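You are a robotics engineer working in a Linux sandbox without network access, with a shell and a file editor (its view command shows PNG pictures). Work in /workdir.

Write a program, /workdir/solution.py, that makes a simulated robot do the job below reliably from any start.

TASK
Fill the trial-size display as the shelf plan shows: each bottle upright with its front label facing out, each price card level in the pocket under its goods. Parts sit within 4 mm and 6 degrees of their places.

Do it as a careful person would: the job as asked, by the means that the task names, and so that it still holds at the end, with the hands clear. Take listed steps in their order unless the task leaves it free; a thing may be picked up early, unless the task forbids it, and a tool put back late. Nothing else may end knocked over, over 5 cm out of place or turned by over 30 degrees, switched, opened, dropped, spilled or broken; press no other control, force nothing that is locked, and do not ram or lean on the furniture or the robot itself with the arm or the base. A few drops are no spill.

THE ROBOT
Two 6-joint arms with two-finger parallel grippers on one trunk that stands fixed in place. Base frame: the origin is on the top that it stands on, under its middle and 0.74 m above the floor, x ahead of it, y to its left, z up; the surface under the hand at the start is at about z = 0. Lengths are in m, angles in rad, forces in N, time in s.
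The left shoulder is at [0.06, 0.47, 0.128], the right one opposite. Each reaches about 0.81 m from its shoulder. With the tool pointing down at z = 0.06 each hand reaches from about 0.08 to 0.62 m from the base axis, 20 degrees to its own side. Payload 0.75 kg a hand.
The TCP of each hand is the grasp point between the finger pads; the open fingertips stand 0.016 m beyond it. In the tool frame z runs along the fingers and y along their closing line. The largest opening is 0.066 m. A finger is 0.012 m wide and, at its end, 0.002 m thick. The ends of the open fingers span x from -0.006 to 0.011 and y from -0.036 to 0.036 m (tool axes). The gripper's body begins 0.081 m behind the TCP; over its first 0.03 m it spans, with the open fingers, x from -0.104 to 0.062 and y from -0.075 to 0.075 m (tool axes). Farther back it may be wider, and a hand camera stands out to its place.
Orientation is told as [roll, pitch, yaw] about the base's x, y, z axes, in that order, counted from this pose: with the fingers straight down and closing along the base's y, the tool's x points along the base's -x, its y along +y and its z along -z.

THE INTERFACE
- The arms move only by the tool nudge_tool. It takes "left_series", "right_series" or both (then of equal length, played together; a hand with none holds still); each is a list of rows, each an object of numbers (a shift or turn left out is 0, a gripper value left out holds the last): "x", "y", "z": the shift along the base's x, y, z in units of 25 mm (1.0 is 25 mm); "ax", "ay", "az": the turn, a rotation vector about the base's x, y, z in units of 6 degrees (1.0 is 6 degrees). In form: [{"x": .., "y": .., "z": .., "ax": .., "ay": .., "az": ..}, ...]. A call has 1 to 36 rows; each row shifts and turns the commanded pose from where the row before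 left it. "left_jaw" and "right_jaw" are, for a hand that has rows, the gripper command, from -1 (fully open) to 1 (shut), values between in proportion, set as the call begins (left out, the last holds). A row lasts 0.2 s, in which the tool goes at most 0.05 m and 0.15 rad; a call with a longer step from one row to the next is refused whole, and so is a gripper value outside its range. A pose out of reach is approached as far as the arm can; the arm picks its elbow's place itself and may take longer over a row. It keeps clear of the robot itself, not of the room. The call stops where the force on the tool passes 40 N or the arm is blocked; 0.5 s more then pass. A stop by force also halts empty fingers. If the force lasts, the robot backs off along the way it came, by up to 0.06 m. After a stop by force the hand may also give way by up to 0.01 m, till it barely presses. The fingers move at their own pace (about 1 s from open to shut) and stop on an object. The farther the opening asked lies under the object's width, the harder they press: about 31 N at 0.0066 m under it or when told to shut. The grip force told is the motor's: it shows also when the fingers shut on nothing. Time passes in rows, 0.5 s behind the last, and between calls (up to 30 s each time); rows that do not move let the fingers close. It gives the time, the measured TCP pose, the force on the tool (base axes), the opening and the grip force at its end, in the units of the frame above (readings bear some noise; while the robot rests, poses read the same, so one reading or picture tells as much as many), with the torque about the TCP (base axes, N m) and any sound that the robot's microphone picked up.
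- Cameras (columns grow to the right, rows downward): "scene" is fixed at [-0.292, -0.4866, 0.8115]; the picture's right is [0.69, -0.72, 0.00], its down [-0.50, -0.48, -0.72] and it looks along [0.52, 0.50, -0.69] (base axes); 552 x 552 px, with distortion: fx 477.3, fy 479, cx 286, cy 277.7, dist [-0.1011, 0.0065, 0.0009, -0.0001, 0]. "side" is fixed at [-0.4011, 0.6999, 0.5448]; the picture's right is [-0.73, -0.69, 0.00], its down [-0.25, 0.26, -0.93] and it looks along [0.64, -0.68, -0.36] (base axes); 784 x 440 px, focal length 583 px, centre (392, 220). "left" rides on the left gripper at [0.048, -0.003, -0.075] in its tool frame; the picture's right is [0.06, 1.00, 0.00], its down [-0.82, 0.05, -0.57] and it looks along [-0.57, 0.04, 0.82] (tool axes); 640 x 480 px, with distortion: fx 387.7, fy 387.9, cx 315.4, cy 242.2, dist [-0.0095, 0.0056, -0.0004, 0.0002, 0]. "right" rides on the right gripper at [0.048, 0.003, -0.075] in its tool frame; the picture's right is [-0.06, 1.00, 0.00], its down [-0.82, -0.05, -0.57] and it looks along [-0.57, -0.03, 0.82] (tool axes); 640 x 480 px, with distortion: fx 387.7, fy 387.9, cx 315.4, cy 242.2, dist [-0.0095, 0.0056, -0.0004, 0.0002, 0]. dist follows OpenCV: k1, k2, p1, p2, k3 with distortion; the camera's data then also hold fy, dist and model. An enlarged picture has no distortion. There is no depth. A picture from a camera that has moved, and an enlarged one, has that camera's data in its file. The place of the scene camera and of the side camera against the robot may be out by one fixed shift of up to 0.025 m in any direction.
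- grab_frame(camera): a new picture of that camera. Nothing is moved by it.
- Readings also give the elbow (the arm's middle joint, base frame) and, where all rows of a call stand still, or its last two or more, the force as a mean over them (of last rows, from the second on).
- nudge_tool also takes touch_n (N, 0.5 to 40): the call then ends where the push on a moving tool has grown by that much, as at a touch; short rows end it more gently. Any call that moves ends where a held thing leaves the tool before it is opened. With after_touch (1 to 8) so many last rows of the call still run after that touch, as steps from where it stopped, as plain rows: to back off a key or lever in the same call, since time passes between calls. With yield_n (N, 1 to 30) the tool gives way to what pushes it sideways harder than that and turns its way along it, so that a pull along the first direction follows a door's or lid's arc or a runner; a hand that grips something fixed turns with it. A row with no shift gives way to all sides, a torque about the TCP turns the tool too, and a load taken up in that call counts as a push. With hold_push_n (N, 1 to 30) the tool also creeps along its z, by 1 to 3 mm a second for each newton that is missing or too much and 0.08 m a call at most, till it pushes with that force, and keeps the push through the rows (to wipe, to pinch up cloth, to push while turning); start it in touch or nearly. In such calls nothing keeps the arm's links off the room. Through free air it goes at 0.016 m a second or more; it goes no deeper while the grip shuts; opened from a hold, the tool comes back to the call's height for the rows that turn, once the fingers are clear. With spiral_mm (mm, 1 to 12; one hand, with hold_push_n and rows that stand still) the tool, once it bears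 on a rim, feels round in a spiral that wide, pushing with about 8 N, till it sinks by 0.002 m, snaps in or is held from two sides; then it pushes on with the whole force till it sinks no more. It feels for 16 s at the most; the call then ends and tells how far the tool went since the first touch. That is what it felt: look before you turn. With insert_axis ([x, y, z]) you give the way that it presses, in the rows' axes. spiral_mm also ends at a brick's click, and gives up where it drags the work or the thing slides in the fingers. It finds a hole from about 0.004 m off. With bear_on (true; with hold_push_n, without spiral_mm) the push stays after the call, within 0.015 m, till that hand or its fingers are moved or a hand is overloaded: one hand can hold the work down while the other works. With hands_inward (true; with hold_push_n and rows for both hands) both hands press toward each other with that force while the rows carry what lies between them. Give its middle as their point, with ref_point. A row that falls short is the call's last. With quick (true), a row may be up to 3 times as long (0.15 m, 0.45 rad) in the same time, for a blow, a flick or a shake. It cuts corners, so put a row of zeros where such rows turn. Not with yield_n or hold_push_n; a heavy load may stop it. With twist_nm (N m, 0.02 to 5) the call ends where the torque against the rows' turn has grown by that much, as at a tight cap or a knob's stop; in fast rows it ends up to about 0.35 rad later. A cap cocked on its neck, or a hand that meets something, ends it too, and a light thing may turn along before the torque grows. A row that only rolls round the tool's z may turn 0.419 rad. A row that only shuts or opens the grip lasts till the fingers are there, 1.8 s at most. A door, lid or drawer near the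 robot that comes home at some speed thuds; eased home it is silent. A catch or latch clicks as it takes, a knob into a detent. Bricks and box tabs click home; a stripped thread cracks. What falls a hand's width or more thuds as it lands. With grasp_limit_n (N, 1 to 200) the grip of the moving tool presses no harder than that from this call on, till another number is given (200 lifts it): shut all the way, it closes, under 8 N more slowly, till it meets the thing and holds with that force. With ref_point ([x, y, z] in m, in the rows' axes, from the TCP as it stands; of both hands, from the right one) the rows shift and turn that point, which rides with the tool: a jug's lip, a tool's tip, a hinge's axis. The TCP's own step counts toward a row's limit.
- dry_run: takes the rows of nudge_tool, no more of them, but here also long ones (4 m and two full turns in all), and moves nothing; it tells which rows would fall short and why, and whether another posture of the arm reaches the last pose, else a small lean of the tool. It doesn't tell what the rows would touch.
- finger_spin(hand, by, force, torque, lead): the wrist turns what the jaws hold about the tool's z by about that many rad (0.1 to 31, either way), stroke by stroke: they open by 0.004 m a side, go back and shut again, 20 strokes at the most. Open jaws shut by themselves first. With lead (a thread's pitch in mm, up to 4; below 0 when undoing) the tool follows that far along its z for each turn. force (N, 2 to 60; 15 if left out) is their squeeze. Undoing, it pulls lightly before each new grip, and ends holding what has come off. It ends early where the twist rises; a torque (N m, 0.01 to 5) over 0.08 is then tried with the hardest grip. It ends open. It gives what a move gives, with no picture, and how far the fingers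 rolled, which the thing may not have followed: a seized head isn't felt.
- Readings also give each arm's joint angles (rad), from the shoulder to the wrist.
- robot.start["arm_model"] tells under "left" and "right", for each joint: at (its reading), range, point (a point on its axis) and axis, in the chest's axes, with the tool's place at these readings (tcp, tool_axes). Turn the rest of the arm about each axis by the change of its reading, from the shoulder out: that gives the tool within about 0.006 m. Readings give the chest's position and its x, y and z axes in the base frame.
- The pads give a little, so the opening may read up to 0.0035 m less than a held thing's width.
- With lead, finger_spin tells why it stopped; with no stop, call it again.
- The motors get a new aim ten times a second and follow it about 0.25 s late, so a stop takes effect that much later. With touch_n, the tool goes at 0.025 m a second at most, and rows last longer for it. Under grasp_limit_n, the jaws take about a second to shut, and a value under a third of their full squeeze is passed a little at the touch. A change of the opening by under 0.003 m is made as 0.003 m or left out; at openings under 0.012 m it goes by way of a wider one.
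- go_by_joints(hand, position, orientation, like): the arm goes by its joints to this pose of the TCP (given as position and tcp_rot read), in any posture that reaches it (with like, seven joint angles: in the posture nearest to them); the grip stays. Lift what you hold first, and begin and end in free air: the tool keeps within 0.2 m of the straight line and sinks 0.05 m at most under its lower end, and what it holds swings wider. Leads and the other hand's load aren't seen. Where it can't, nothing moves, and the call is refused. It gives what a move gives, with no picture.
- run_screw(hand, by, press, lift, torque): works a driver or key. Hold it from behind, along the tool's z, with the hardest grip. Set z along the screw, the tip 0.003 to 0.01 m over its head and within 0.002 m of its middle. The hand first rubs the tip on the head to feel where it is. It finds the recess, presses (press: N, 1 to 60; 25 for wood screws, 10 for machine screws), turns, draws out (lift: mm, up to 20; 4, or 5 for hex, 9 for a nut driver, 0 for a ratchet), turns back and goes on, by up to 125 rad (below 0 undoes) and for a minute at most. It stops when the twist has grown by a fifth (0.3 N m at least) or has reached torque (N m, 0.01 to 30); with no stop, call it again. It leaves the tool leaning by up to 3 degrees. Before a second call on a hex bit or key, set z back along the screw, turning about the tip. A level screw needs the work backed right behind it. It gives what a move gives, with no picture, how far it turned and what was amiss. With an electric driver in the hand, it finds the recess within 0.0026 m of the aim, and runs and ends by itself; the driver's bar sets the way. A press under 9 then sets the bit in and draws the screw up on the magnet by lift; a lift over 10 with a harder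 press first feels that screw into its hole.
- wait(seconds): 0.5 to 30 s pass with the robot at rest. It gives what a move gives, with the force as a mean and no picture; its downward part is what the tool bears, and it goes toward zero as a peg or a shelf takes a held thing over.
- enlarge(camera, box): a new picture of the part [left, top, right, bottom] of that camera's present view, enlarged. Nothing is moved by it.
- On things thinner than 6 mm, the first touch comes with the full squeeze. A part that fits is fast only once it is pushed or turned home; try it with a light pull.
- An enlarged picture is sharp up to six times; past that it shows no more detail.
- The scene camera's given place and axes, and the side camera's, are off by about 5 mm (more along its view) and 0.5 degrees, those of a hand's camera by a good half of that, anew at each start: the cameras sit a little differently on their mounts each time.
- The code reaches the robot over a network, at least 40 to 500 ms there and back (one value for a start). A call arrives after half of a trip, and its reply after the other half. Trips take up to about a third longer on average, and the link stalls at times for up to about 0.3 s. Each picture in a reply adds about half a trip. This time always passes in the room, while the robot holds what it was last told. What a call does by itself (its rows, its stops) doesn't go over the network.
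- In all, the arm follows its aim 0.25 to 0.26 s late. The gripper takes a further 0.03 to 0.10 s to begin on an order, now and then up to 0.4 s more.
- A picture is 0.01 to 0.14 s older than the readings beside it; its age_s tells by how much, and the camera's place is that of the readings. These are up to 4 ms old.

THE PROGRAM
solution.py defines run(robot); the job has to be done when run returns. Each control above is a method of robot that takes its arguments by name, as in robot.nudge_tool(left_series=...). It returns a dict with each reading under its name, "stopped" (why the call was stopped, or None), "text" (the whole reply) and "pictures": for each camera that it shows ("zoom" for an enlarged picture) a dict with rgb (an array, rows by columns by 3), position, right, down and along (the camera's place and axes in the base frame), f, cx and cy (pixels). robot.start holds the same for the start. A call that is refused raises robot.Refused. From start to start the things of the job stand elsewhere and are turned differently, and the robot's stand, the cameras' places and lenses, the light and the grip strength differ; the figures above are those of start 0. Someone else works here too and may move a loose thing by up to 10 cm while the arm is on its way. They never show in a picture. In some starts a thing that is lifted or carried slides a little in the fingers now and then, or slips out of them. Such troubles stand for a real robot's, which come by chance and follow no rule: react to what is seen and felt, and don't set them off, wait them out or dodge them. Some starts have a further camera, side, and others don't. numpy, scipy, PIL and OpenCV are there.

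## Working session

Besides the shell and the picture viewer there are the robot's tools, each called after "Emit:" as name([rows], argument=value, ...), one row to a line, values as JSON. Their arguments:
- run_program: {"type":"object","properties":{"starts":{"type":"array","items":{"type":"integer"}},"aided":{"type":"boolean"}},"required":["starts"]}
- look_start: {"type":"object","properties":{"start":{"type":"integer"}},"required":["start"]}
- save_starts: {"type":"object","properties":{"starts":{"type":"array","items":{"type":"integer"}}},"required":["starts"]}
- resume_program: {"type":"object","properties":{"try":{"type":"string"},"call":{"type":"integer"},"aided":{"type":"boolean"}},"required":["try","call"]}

Start 0 reads:
time: 0.0
left_position: [0.3962, 0.4696, 0.2843]
left_tcp_rot: [0.002, 0.015, 0.0]
left_contact_force: [0.3, -0.3, 0.4]
left_ft_torque: [0.0, 0.0, -0.01]
left_finger_gap: 0.0661
left_gripper_force: 0.0
left_joint angles: [0.003, -0.051, 0.0, 1.442, -0.002, 1.766, 0.002]
left_elbow: [0.1039, 0.47, 0.431]
right_position: [0.2939, -0.3599, 0.2901]
right_tcp_rot: [-0.007, 0.01, 0.002]
right_contact_force: [0.0, -0.5, -0.6]
right_ft_torque: [-0.02, -0.03, 0.03]
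right_finger_gap: 0.0661
right_gripper_force: 0.0
right_joint angles: [0.44, -0.305, 0.0, 1.682, 0.0, 1.778, 0.438]
right_elbow: [0.03, -0.484, 0.4319]
chest position: [0.0001, -0.0, 0.1279]
chest axes: [[1.0, 0.0004, 0.0], [-0.0004, 1.0, 0.0], [0.0, 0.0, 1.0]]
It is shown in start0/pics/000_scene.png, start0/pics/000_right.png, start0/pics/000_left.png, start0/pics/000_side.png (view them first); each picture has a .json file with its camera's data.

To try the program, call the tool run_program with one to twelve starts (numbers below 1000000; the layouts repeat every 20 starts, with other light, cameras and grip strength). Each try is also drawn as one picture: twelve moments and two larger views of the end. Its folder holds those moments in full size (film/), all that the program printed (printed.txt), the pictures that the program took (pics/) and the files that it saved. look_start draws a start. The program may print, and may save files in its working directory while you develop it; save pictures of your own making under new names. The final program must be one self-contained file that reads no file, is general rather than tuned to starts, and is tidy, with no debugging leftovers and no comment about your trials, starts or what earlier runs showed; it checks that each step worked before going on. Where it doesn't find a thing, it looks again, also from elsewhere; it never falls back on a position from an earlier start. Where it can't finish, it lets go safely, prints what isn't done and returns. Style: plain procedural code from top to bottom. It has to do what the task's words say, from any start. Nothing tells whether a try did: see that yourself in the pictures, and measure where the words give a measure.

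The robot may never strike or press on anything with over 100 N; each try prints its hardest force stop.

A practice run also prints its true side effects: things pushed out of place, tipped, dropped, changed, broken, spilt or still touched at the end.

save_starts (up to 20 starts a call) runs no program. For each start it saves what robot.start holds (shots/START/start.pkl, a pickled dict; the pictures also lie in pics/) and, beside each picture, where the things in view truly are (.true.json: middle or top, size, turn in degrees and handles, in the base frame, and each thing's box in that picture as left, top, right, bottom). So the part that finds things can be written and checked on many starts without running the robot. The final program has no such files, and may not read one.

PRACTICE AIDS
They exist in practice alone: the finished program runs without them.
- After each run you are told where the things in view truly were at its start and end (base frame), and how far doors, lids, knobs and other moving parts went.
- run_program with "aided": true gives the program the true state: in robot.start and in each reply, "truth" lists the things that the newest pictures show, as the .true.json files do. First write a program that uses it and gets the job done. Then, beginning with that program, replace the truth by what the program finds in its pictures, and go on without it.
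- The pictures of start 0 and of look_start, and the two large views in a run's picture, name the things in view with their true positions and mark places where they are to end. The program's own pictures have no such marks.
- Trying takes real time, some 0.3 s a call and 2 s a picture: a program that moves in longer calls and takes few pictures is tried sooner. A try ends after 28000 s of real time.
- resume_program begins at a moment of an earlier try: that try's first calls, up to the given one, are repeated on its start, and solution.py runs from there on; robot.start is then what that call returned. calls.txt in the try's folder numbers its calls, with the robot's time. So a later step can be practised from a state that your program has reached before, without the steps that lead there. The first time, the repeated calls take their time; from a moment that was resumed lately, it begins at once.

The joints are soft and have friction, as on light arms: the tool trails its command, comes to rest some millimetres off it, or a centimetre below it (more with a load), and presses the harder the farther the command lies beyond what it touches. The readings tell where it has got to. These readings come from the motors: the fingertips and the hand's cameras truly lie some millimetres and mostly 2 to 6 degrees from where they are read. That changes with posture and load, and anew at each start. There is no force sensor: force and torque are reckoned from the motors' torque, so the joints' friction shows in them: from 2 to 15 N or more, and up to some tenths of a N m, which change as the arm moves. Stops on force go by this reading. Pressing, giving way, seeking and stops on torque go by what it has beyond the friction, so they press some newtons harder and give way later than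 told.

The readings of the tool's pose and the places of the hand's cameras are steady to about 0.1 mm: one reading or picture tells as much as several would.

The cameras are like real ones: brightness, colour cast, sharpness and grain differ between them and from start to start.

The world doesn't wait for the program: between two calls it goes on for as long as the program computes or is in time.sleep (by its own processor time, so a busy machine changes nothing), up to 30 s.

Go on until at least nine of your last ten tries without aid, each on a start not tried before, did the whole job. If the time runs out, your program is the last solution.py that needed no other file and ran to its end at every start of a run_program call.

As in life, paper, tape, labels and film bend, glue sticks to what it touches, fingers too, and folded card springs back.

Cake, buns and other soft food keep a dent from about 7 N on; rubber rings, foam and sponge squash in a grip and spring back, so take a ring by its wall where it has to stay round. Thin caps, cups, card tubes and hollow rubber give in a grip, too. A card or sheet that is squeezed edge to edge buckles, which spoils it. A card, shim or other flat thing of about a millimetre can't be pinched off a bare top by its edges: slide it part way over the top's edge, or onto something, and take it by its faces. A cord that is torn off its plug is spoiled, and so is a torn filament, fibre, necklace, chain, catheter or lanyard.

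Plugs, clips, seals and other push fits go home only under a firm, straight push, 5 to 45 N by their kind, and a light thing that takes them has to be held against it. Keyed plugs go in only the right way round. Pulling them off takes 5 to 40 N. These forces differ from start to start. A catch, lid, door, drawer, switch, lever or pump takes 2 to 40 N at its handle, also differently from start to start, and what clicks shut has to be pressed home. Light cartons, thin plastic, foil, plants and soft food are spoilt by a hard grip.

```bash
cd /workdir; ls -laR . | head -60; cat start0/pics/*.json
```

```text
.:
total 16
drwxr-xr-x  4 agent agent 4096 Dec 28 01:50 .
drwxr-xr-x 22 root  root  4096 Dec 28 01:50 ..
drwxr-xr-x  2 agent agent 4096 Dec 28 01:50 pics
drwxr-xr-x  3 agent agent 4096 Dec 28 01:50 start0

./pics:
total 8
drwxr-xr-x 2 agent agent 4096 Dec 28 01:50 .
drwxr-xr-x 4 agent agent 4096 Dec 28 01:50 ..

./start0:
total 12
drwxr-xr-x 3 agent agent 4096 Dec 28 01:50 .
drwxr-xr-x 4 agent agent 4096 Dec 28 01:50 ..
drwxr-xr-x 2 agent agent 4096 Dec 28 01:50 pics

./start0/pics:
total 1744
drwxr-xr-x 2 agent agent   4096 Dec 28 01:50 .
drwxr-xr-x 3 agent agent   4096 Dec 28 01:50 ..
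-rw-r--r-- 1 agent agent    277 Jan  1  1970 000_left.json
-rw-r--r-- 1 agent agent 294890 Jan  1  1970 000_left.png
-rw-r--r-- 1 agent agent    279 Jan  1  1970 000_right.json
-rw-r--r-- 1 agent agent 431165 Jan  1  1970 000_right.png
-rw-r--r-- 1 agent agent    276 Jan  1  1970 000_scene.json
-rw-r--r-- 1 agent agent 502001 Jan  1  1970 000_scene.png
-rw-r--r-- 1 agent agent    198 Jan  1  1970 000_side.json
-rw-r--r-- 1 agent agent 526600 Jan  1  1970 000_side.png
{"position": [0.3499, 0.4669, 0.3612], "right": [-0.0602, 0.9982, 0.0035], "down": [0.8264, 0.0478, 0.5611], "along": [0.5599, 0.0367, -0.8278], "f": 387.7, "cx": 315.4, "cy": 242.2, "fy": 387.9, "dist": [-0.0095, 0.0056, -0.0004, 0.0002, 0], "model": "radial", "age_s": 0.044}{"position": [0.247, -0.3582, 0.3658], "right": [0.0589, 0.9983, -0.0067], "down": [0.8235, -0.0448, 0.5655], "along": [0.5642, -0.0388, -0.8248], "f": 387.7, "cx": 315.4, "cy": 242.2, "fy": 387.9, "dist": [-0.0095, 0.0056, -0.0004, 0.0002, 0], "model": "radial", "age_s": 0.032}{"position": [-0.292, -0.4866, 0.8115], "right": [0.6904, -0.7235, 0.0], "down": [-0.5021, -0.4791, -0.7199], "along": [0.5209, 0.497, -0.694], "f": 477.3, "cx": 286.0, "cy": 277.7, "fy": 479.0, "dist": [-0.1011, 0.0065, 0.0009, -0.0001, 0], "model": "radial", "age_s": 0.037}{"position": [-0.4011, 0.6999, 0.5448], "right": [-0.7269, -0.6868, 0.0], "down": [-0.249, 0.2635, -0.932], "along": [0.6401, -0.6774, -0.3625], "f": 583.1, "cx": 392.0, "cy": 220.0, "age_s": 0.015}
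```

View /workdir/start0/pics/000_scene.png

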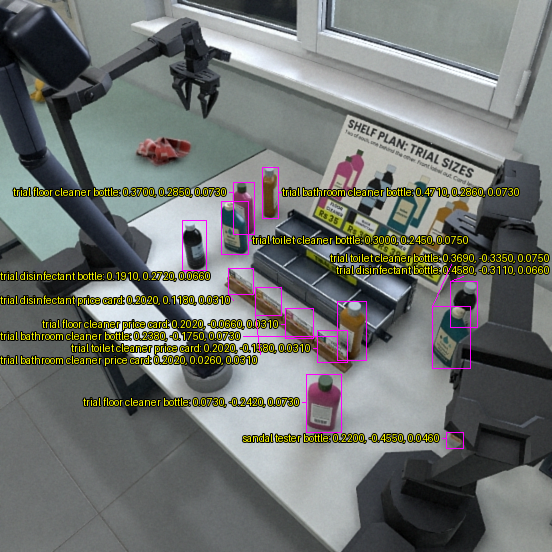

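View /workdir/start0/pics/000_right.png

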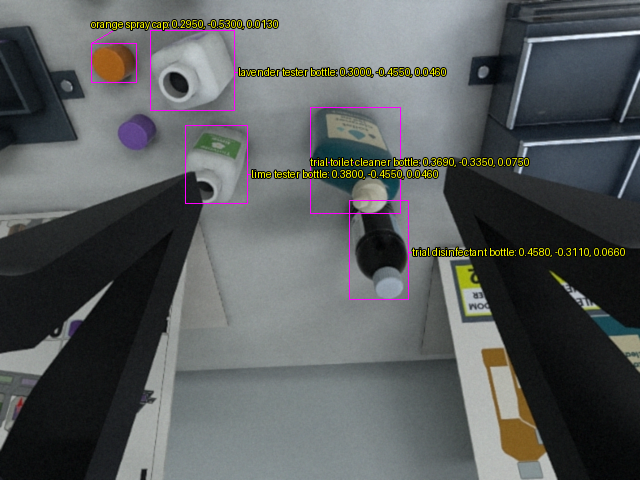

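View /workdir/start0/pics/000_left.png

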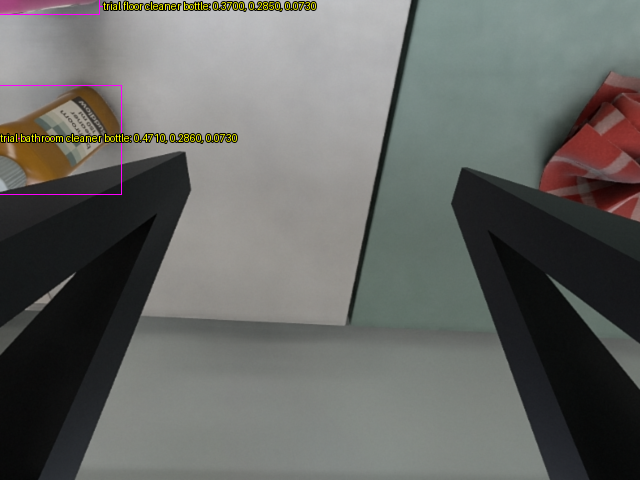

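View /workdir/start0/pics/000_side.png

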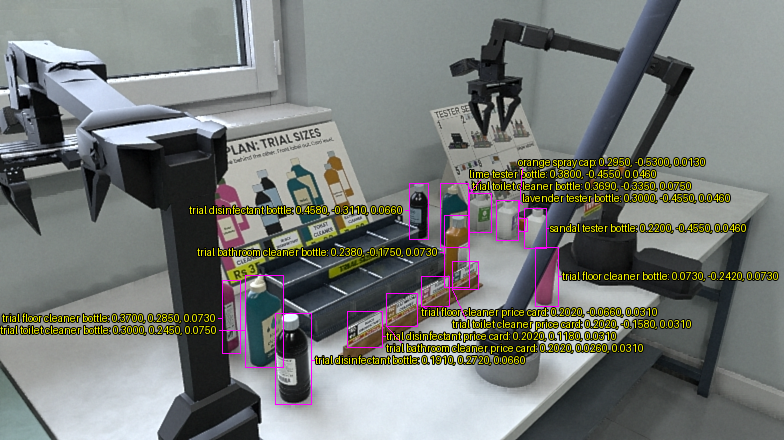

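Emit:
save_starts(starts=[0,1,2,3,4,5,6,7,8,9,10,11,12,13,14,15,16,17,18,19])

```text
shots/0: start.pkl, pics/000_scene.true.json, pics/000_right.true.json, pics/000_left.true.json, pics/000_side.true.json
shots/1: start.pkl, pics/000_scene.true.json, pics/000_right.true.json, pics/000_left.true.json, pics/000_side.true.json
shots/2: start.pkl, pics/000_scene.true.json, pics/000_right.true.json, pics/000_left.true.json, pics/000_side.true.json
shots/3: start.pkl, pics/000_scene.true.json, pics/000_right.true.json, pics/000_left.true.json, pics/000_side.true.json
shots/4: start.pkl, pics/000_scene.true.json, pics/000_right.true.json, pics/000_left.true.json, pics/000_side.true.json
shots/5: start.pkl, pics/000_scene.true.json, pics/000_right.true.json, pics/000_left.true.json, pics/000_side.true.json
shots/6: start.pkl, pics/000_scene.true.json, pics/000_right.true.json, pics/000_left.true.json, pics/000_side.true.json
shots/7: start.pkl, pics/000_scene.true.json, pics/000_right.true.json, pics/000_left.true.json, pics/000_side.true.json
shots/8: start.pkl, pics/000_scene.true.json, pics/000_right.true.json, pics/000_left.true.json, pics/000_side.true.json
shots/9: start.pkl, pics/000_scene.true.json, pics/000_right.true.json, pics/000_left.true.json, pics/000_side.true.json
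shots/10: start.pkl, pics/000_scene.true.json, pics/000_right.true.json, pics/000_left.true.json, pics/000_side.true.json
shots/11: start.pkl, pics/000_scene.true.json, pics/000_right.true.json, pics/000_left.true.json, pics/000_side.true.json
shots/12: start.pkl, pics/000_scene.true.json, pics/000_right.true.json, pics/000_left.true.json, pics/000_side.true.json
shots/13: start.pkl, pics/000_scene.true.json, pics/000_right.true.json, pics/000_left.true.json, pics/000_side.true.json
shots/14: start.pkl, pics/000_scene.true.json, pics/000_right.true.json, pics/000_left.true.json, pics/000_side.true.json
shots/15: start.pkl, pics/000_scene.true.json, pics/000_right.true.json, pics/000_left.true.json, pics/000_side.true.json
shots/16: start.pkl, pics/000_scene.true.json, pics/000_right.true.json, pics/000_left.true.json, pics/000_side.true.json
shots/17: start.pkl, pics/000_scene.true.json, pics/000_right.true.json, pics/000_left.true.json, pics/000_side.true.json
shots/18: start.pkl, pics/000_scene.true.json, pics/000_right.true.json, pics/000_left.true.json, pics/000_side.true.json
shots/19: start.pkl, pics/000_scene.true.json, pics/000_right.true.json, pics/000_left.true.json, pics/000_side.true.json
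```

```bash
cd /workdir; nproc; free -g; python3 -V; python3 -c "import cv2, scipy, numpy; print(cv2.__version__, scipy.__version__, numpy.__version__)"; pip list 2>/dev/null | head -50
```

```text
2
               total        used        free      shared  buff/cache   available
Mem:               3           0           3           0           0           3
Swap:              0           0           0
Python 3.13.15
4.12.0 1.16.1 2.3.5
```

```bash
cd /workdir; ls -la shots/0 shots/0/pics; cat shots/0/pics/000_scene.true.json; echo; python3 -c "
import pickle
d=pickle.load(open('shots/0/start.pkl','rb'))
for k,v in d.items():
    if k=='pictures':
        for c,p in v.items(): print(c,{a:(b if a!='rgb' else b.shape) for a,b in p.items()})
    else: print(k,repr(v))
"
```

```text
shots/0:
total 3724
drwxr-xr-x  3 agent agent    4096 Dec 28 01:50 .
drwxr-xr-x 22 agent agent    4096 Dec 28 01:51 ..
drwxr-xr-x  2 agent agent    4096 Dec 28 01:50 pics
-rw-r--r--  1 agent agent 3797580 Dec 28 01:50 start.pkl

shots/0/pics:
total 1768
drwxr-xr-x 2 agent agent   4096 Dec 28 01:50 .
drwxr-xr-x 3 agent agent   4096 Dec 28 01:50 ..
-rw-r--r-- 1 agent agent    277 Jan  1  1970 000_left.json
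-rw-r--r-- 1 agent agent 312033 Jan  1  1970 000_left.png
-rw-r--r-- 1 agent agent   2596 Jan  1  1970 000_left.true.json
-rw-r--r-- 1 agent agent    279 Jan  1  1970 000_right.json
-rw-r--r-- 1 agent agent 446402 Jan  1  1970 000_right.png
-rw-r--r-- 1 agent agent   2683 Jan  1  1970 000_right.true.json
-rw-r--r-- 1 agent agent    276 Jan  1  1970 000_scene.json
-rw-r--r-- 1 agent agent 491214 Jan  1  1970 000_scene.png
-rw-r--r-- 1 agent agent   2919 Jan  1  1970 000_scene.true.json
-rw-r--r-- 1 agent agent    198 Jan  1  1970 000_side.json
-rw-r--r-- 1 agent agent 514204 Jan  1  1970 000_side.png
-rw-r--r-- 1 agent agent   2977 Jan  1  1970 000_side.true.json
{"time_s": 0.0, "things": [{"name": "trial floor cleaner bottle", "centre": [0.073, -0.242, 0.073], "size": [0.056, 0.034, 0.146], "yaw": 119.0, "tilt": 0, "foot_top_z": [0.0, 0.146], "box": [306, 374, 341, 432]}, {"name": "trial floor cleaner bottle", "centre": [0.37, 0.285, 0.073], "size": [0.056, 0.034, 0.146], "yaw": 94.0, "tilt": 0, "foot_top_z": [0.0, 0.146], "box": [233, 182, 254, 234]}, {"name": "trial floor cleaner price card", "centre": [0.202, -0.066, 0.031], "size": [0.078, 0.001, 0.051], "yaw": -90.0, "tilt": 2, "foot_top_z": [0.005, 0.056], "box": [285, 308, 313, 338]}, {"name": "trial disinfectant bottle", "centre": [0.191, 0.272, 0.066], "size": [0.045, 0.045, 0.132], "yaw": 12.0, "tilt": 0, "foot_top_z": [0.0, 0.132], "box": [182, 220, 206, 270]}, {"name": "trial disinfectant bottle", "centre": [0.458, -0.311, 0.066], "size": [0.045, 0.045, 0.132], "yaw": 177.0, "tilt": 0, "foot_top_z": [0.0, 0.132], "box": [450, 281, 477, 327]}, {"name": "trial disinfectant price card", "centre": [0.202, 0.118, 0.031], "size": [0.078, 0.001, 0.051], "yaw": -90.0, "tilt": 2, "foot_top_z": [0.005, 0.056], "box": [228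, 268, 253, 294]}, {"name": "trial toilet cleaner bottle", "centre": [0.369, -0.335, 0.075], "size": [0.064, 0.036, 0.15], "yaw": -107.0, "tilt": 0, "foot_top_z": [0.0, 0.15], "box": [432, 306, 470, 368]}, {"name": "trial toilet cleaner bottle", "centre": [0.3, 0.245, 0.075], "size": [0.064, 0.036, 0.15], "yaw": -74.0, "tilt": 0, "foot_top_z": [0.0, 0.15], "box": [221, 201, 248, 254]}, {"name": "trial toilet cleaner price card", "centre": [0.202, -0.158, 0.031], "size": [0.078, 0.001, 0.051], "yaw": -90.0, "tilt": 2, "foot_top_z": [0.005, 0.056], "box": [317, 330, 347, 362]}, {"name": "trial bathroom cleaner bottle", "centre": [0.238, -0.175, 0.073], "size": [0.049, 0.035, 0.146], "yaw": 92.0, "tilt": 0, "foot_top_z": [0.0, 0.146], "box": [337, 301, 366, 360]}, {"name": "trial bathroom cleaner bottle", "centre": [0.471, 0.286, 0.073], "size": [0.049, 0.035, 0.146], "yaw": -152.0, "tilt": 0, "foot_top_z": [0.0, 0.146], "box": [262, 167, 278, 218]}, {"name": "trial bathroom cleaner price card", "centre": [0.202, 0.026, 0.031], "size": [0.078, 0.001, 0.051], "yaw": -90.0, "tilt": 2, "foot_top_z": [0.005, 0.056], "box": [255, 287, 281, 315]}, {"name": "lavender tester bottle", "centre": [0.3, -0.455, 0.046], "size": [0.041, 0.041, 0.092], "yaw": -78.0, "tilt": 0, "foot_top_z": [0.0, 0.092]}, {"name": "sandal tester bottle", "centre": [0.22, -0.455, 0.046], "size": [0.041, 0.041, 0.092], "yaw": -82.0, "tilt": 0, "foot_top_z": [0.0, 0.092], "box": [446, 432, 463, 448]}, {"name": "lime tester bottle", "centre": [0.38, -0.455, 0.046], "size": [0.041, 0.041, 0.092], "yaw": -110.0, "tilt": 0, "foot_top_z": [0.0, 0.092]}, {"name": "orange spray cap", "centre": [0.295, -0.53, 0.013], "size": [0.026, 0.026, 0.025], "yaw": -90.0, "tilt": 0, "foot_top_z": [0.0, 0.025]}]}
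stopped None
text 'time: 0.0\nleft_position: [0.3962, 0.4696, 0.2843]\nleft_tcp_rot: [0.002, 0.015, 0.0]\nleft_contact_force: [0.3, -0.3, 0.4]\nleft_ft_torque: [0.0, 0.0, -0.01]\nleft_finger_gap: 0.0661\nleft_gripper_force: 0.0\nleft_joint angles: [0.003, -0.051, 0.0, 1.442, -0.002, 1.766, 0.002]\nleft_elbow: [0.1039, 0.47, 0.431]\nright_position: [0.2939, -0.3599, 0.2901]\nright_tcp_rot: [-0.007, 0.01, 0.002]\nright_contact_force: [0.0, -0.5, -0.6]\nright_ft_torque: [-0.02, -0.03, 0.03]\nright_finger_gap: 0.0661\nright_gripper_force: 0.0\nright_joint angles: [0.44, -0.305, 0.0, 1.682, 0.0, 1.778, 0.438]\nright_elbow: [0.03, -0.484, 0.4319]\nchest position: [0.0001, -0.0, 0.1279]\nchest axes: [[1.0, 0.0004, 0.0], [-0.0004, 1.0, 0.0], [0.0, 0.0, 1.0]]'
time 0.0
left_position [0.3962, 0.4696, 0.2843]
left_tcp_rot [0.002, 0.015, 0.0]
left_contact_force [0.3, -0.3, 0.4]
left_ft_torque [0.0, 0.0, -0.01]
left_finger_gap 0.0661
left_gripper_force 0.0
left_joint angles [0.003, -0.051, 0.0, 1.442, -0.002, 1.766, 0.002]
left_elbow [0.1039, 0.47, 0.431]
right_position [0.2939, -0.3599, 0.2901]
right_tcp_rot [-0.007, 0.01, 0.002]
right_contact_force [0.0, -0.5, -0.6]
right_ft_torque [-0.02, -0.03, 0.03]
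right_finger_gap 0.0661
right_gripper_force 0.0
right_joint angles [0.44, -0.305, 0.0, 1.682, 0.0, 1.778, 0.438]
right_elbow [0.03, -0.484, 0.4319]
chest position [0.0001, -0.0, 0.1279]
chest axes [[1.0, 0.0004, 0.0], [-0.0004, 1.0, 0.0], [0.0, 0.0, 1.0]]
scene {'position': array([-0.292 , -0.4866,  0.8115]), 'right': array([ 0.6904, -0.7235,  0.    ]), 'down': array([-0.5021, -0.4791, -0.7199]), 'along': array([ 0.5209,  0.497 , -0.694 ]), 'f': 477.3, 'cx': 286.0, 'cy': 277.7, 'fy': 479.0, 'dist': array([-1.011e-01,  6.500e-03,  9.000e-04, -1.000e-04,  0.000e+00]), 'model': 'radial', 'age_s': 0.037, 'rgb': (552, 552, 3)}
right {'position': array([ 0.247 , -0.3582,  0.3658]), 'right': array([ 0.0589,  0.9983, -0.0067]), 'down': array([ 0.8235, -0.0448,  0.5655]), 'along': array([ 0.5642, -0.0388, -0.8248]), 'f': 387.7, 'cx': 315.4, 'cy': 242.2, 'fy': 387.9, 'dist': array([-0.0095,  0.0056, -0.0004,  0.0002,  0.    ]), 'model': 'radial', 'age_s': 0.032, 'rgb': (480, 640, 3)}
left {'position': array([0.3499, 0.4669, 0.3612]), 'right': array([-0.0602,  0.9982,  0.0035]), 'down': array([0.8264, 0.0478, 0.5611]), 'along': array([ 0.5599,  0.0367, -0.8278]), 'f': 387.7, 'cx': 315.4, 'cy': 242.2, 'fy': 387.9, 'dist': array([-0.0095,  0.0056, -0.0004,  0.0002,  0.    ]), 'model': 'radial', 'age_s': 0.044, 'rgb': (480, 640, 3)}
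side {'position': array([-0.4011,  0.6999,  0.5448]), 'right': array([-0.7269, -0.6868,  0.    ]), 'down': array([-0.249 ,  0.2635, -0.932 ]), 'along': array([ 0.6401, -0.6774, -0.3625]), 'f': 583.1, 'cx': 392.0, 'cy': 220.0, 'age_s': 0.015, 'rgb': (440, 784, 3)}
arm_model {'left': {'at': [0.00279, -0.04992, 0.0, 1.44199, -0.00244, 1.76627, 0.00175], 'range': [[-3.05433, 3.05433], [-1.81514, 1.22173], [0.0, 0.0], [0.03491, 3.10669], [-3.05433, 3.05433], [-1.8326, 2.19911], [-3.05433, 3.05433]], 'point': [[0.06, 0.47, -0.048], [0.06, 0.47, 0.0], [0.06, 0.47, 0.0], [0.1045, 0.4699, 0.3026], [0.3013, 0.4693, 0.3382], [0.3997, 0.4691, 0.356], [0.398, 0.4693, 0.2512]], 'axis': [[0.0, 0.0, -1.0], [0.0028, 1.0, 0.0], [0.0, 0.0, 0.0], [0.0028, 1.0, 0.0], [-0.9841, 0.0027, -0.1778], [0.0023, 1.0, 0.0025], [0.0167, -0.0025, 0.9999]], 'slides': [False, False, False, False, False, False, False], 'tcp': [0.3965, 0.4696, 0.1563], 'tool_axes': [[-0.9999, -0.0003, 0.0159], [-0.0003, 1.0, 0.0025], [-0.0159, 0.0025, -0.9999]]}, 'right': {'at': [0.44, -0.30578, 0.0, 1.6825, -0.00052, 1.77814, 0.43825], 'range': [[-3.05433, 3.05433], [-1.81514, 1.22173], [0.0, 0.0], [0.03491, 3.10669], [-3.05433, 3.05433], [-1.8326, 2.19911], [-3.05433, 3.05433]], 'point': [[0.06, -0.47, -0.048], [0.06, -0.47, 0.0], [0.06, -0.47, 0.0], [0.0297, -0.4843, 0.304], [0.2072, -0.4007, 0.3426], [0.296, -0.3589, 0.3619], [0.2948, -0.3595, 0.2572]], 'axis': [[0.0, 0.0, 1.0], [-0.4259, 0.9048, 0.0], [0.0, 0.0, 0.0], [-0.4259, 0.9048, 0.0], [0.8878, 0.4179, 0.1929], [-0.4258, 0.9048, -0.0006], [-0.0118, -0.0062, -0.9999]], 'slides': [False, False, False, False, False, False, False], 'tcp': [0.2937, -0.3601, 0.1622], 'tool_axes': [[-0.9999, -0.0008, 0.011], [-0.0009, 1.0, -0.0061], [-0.011, -0.0062, -0.9999]]}}
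```

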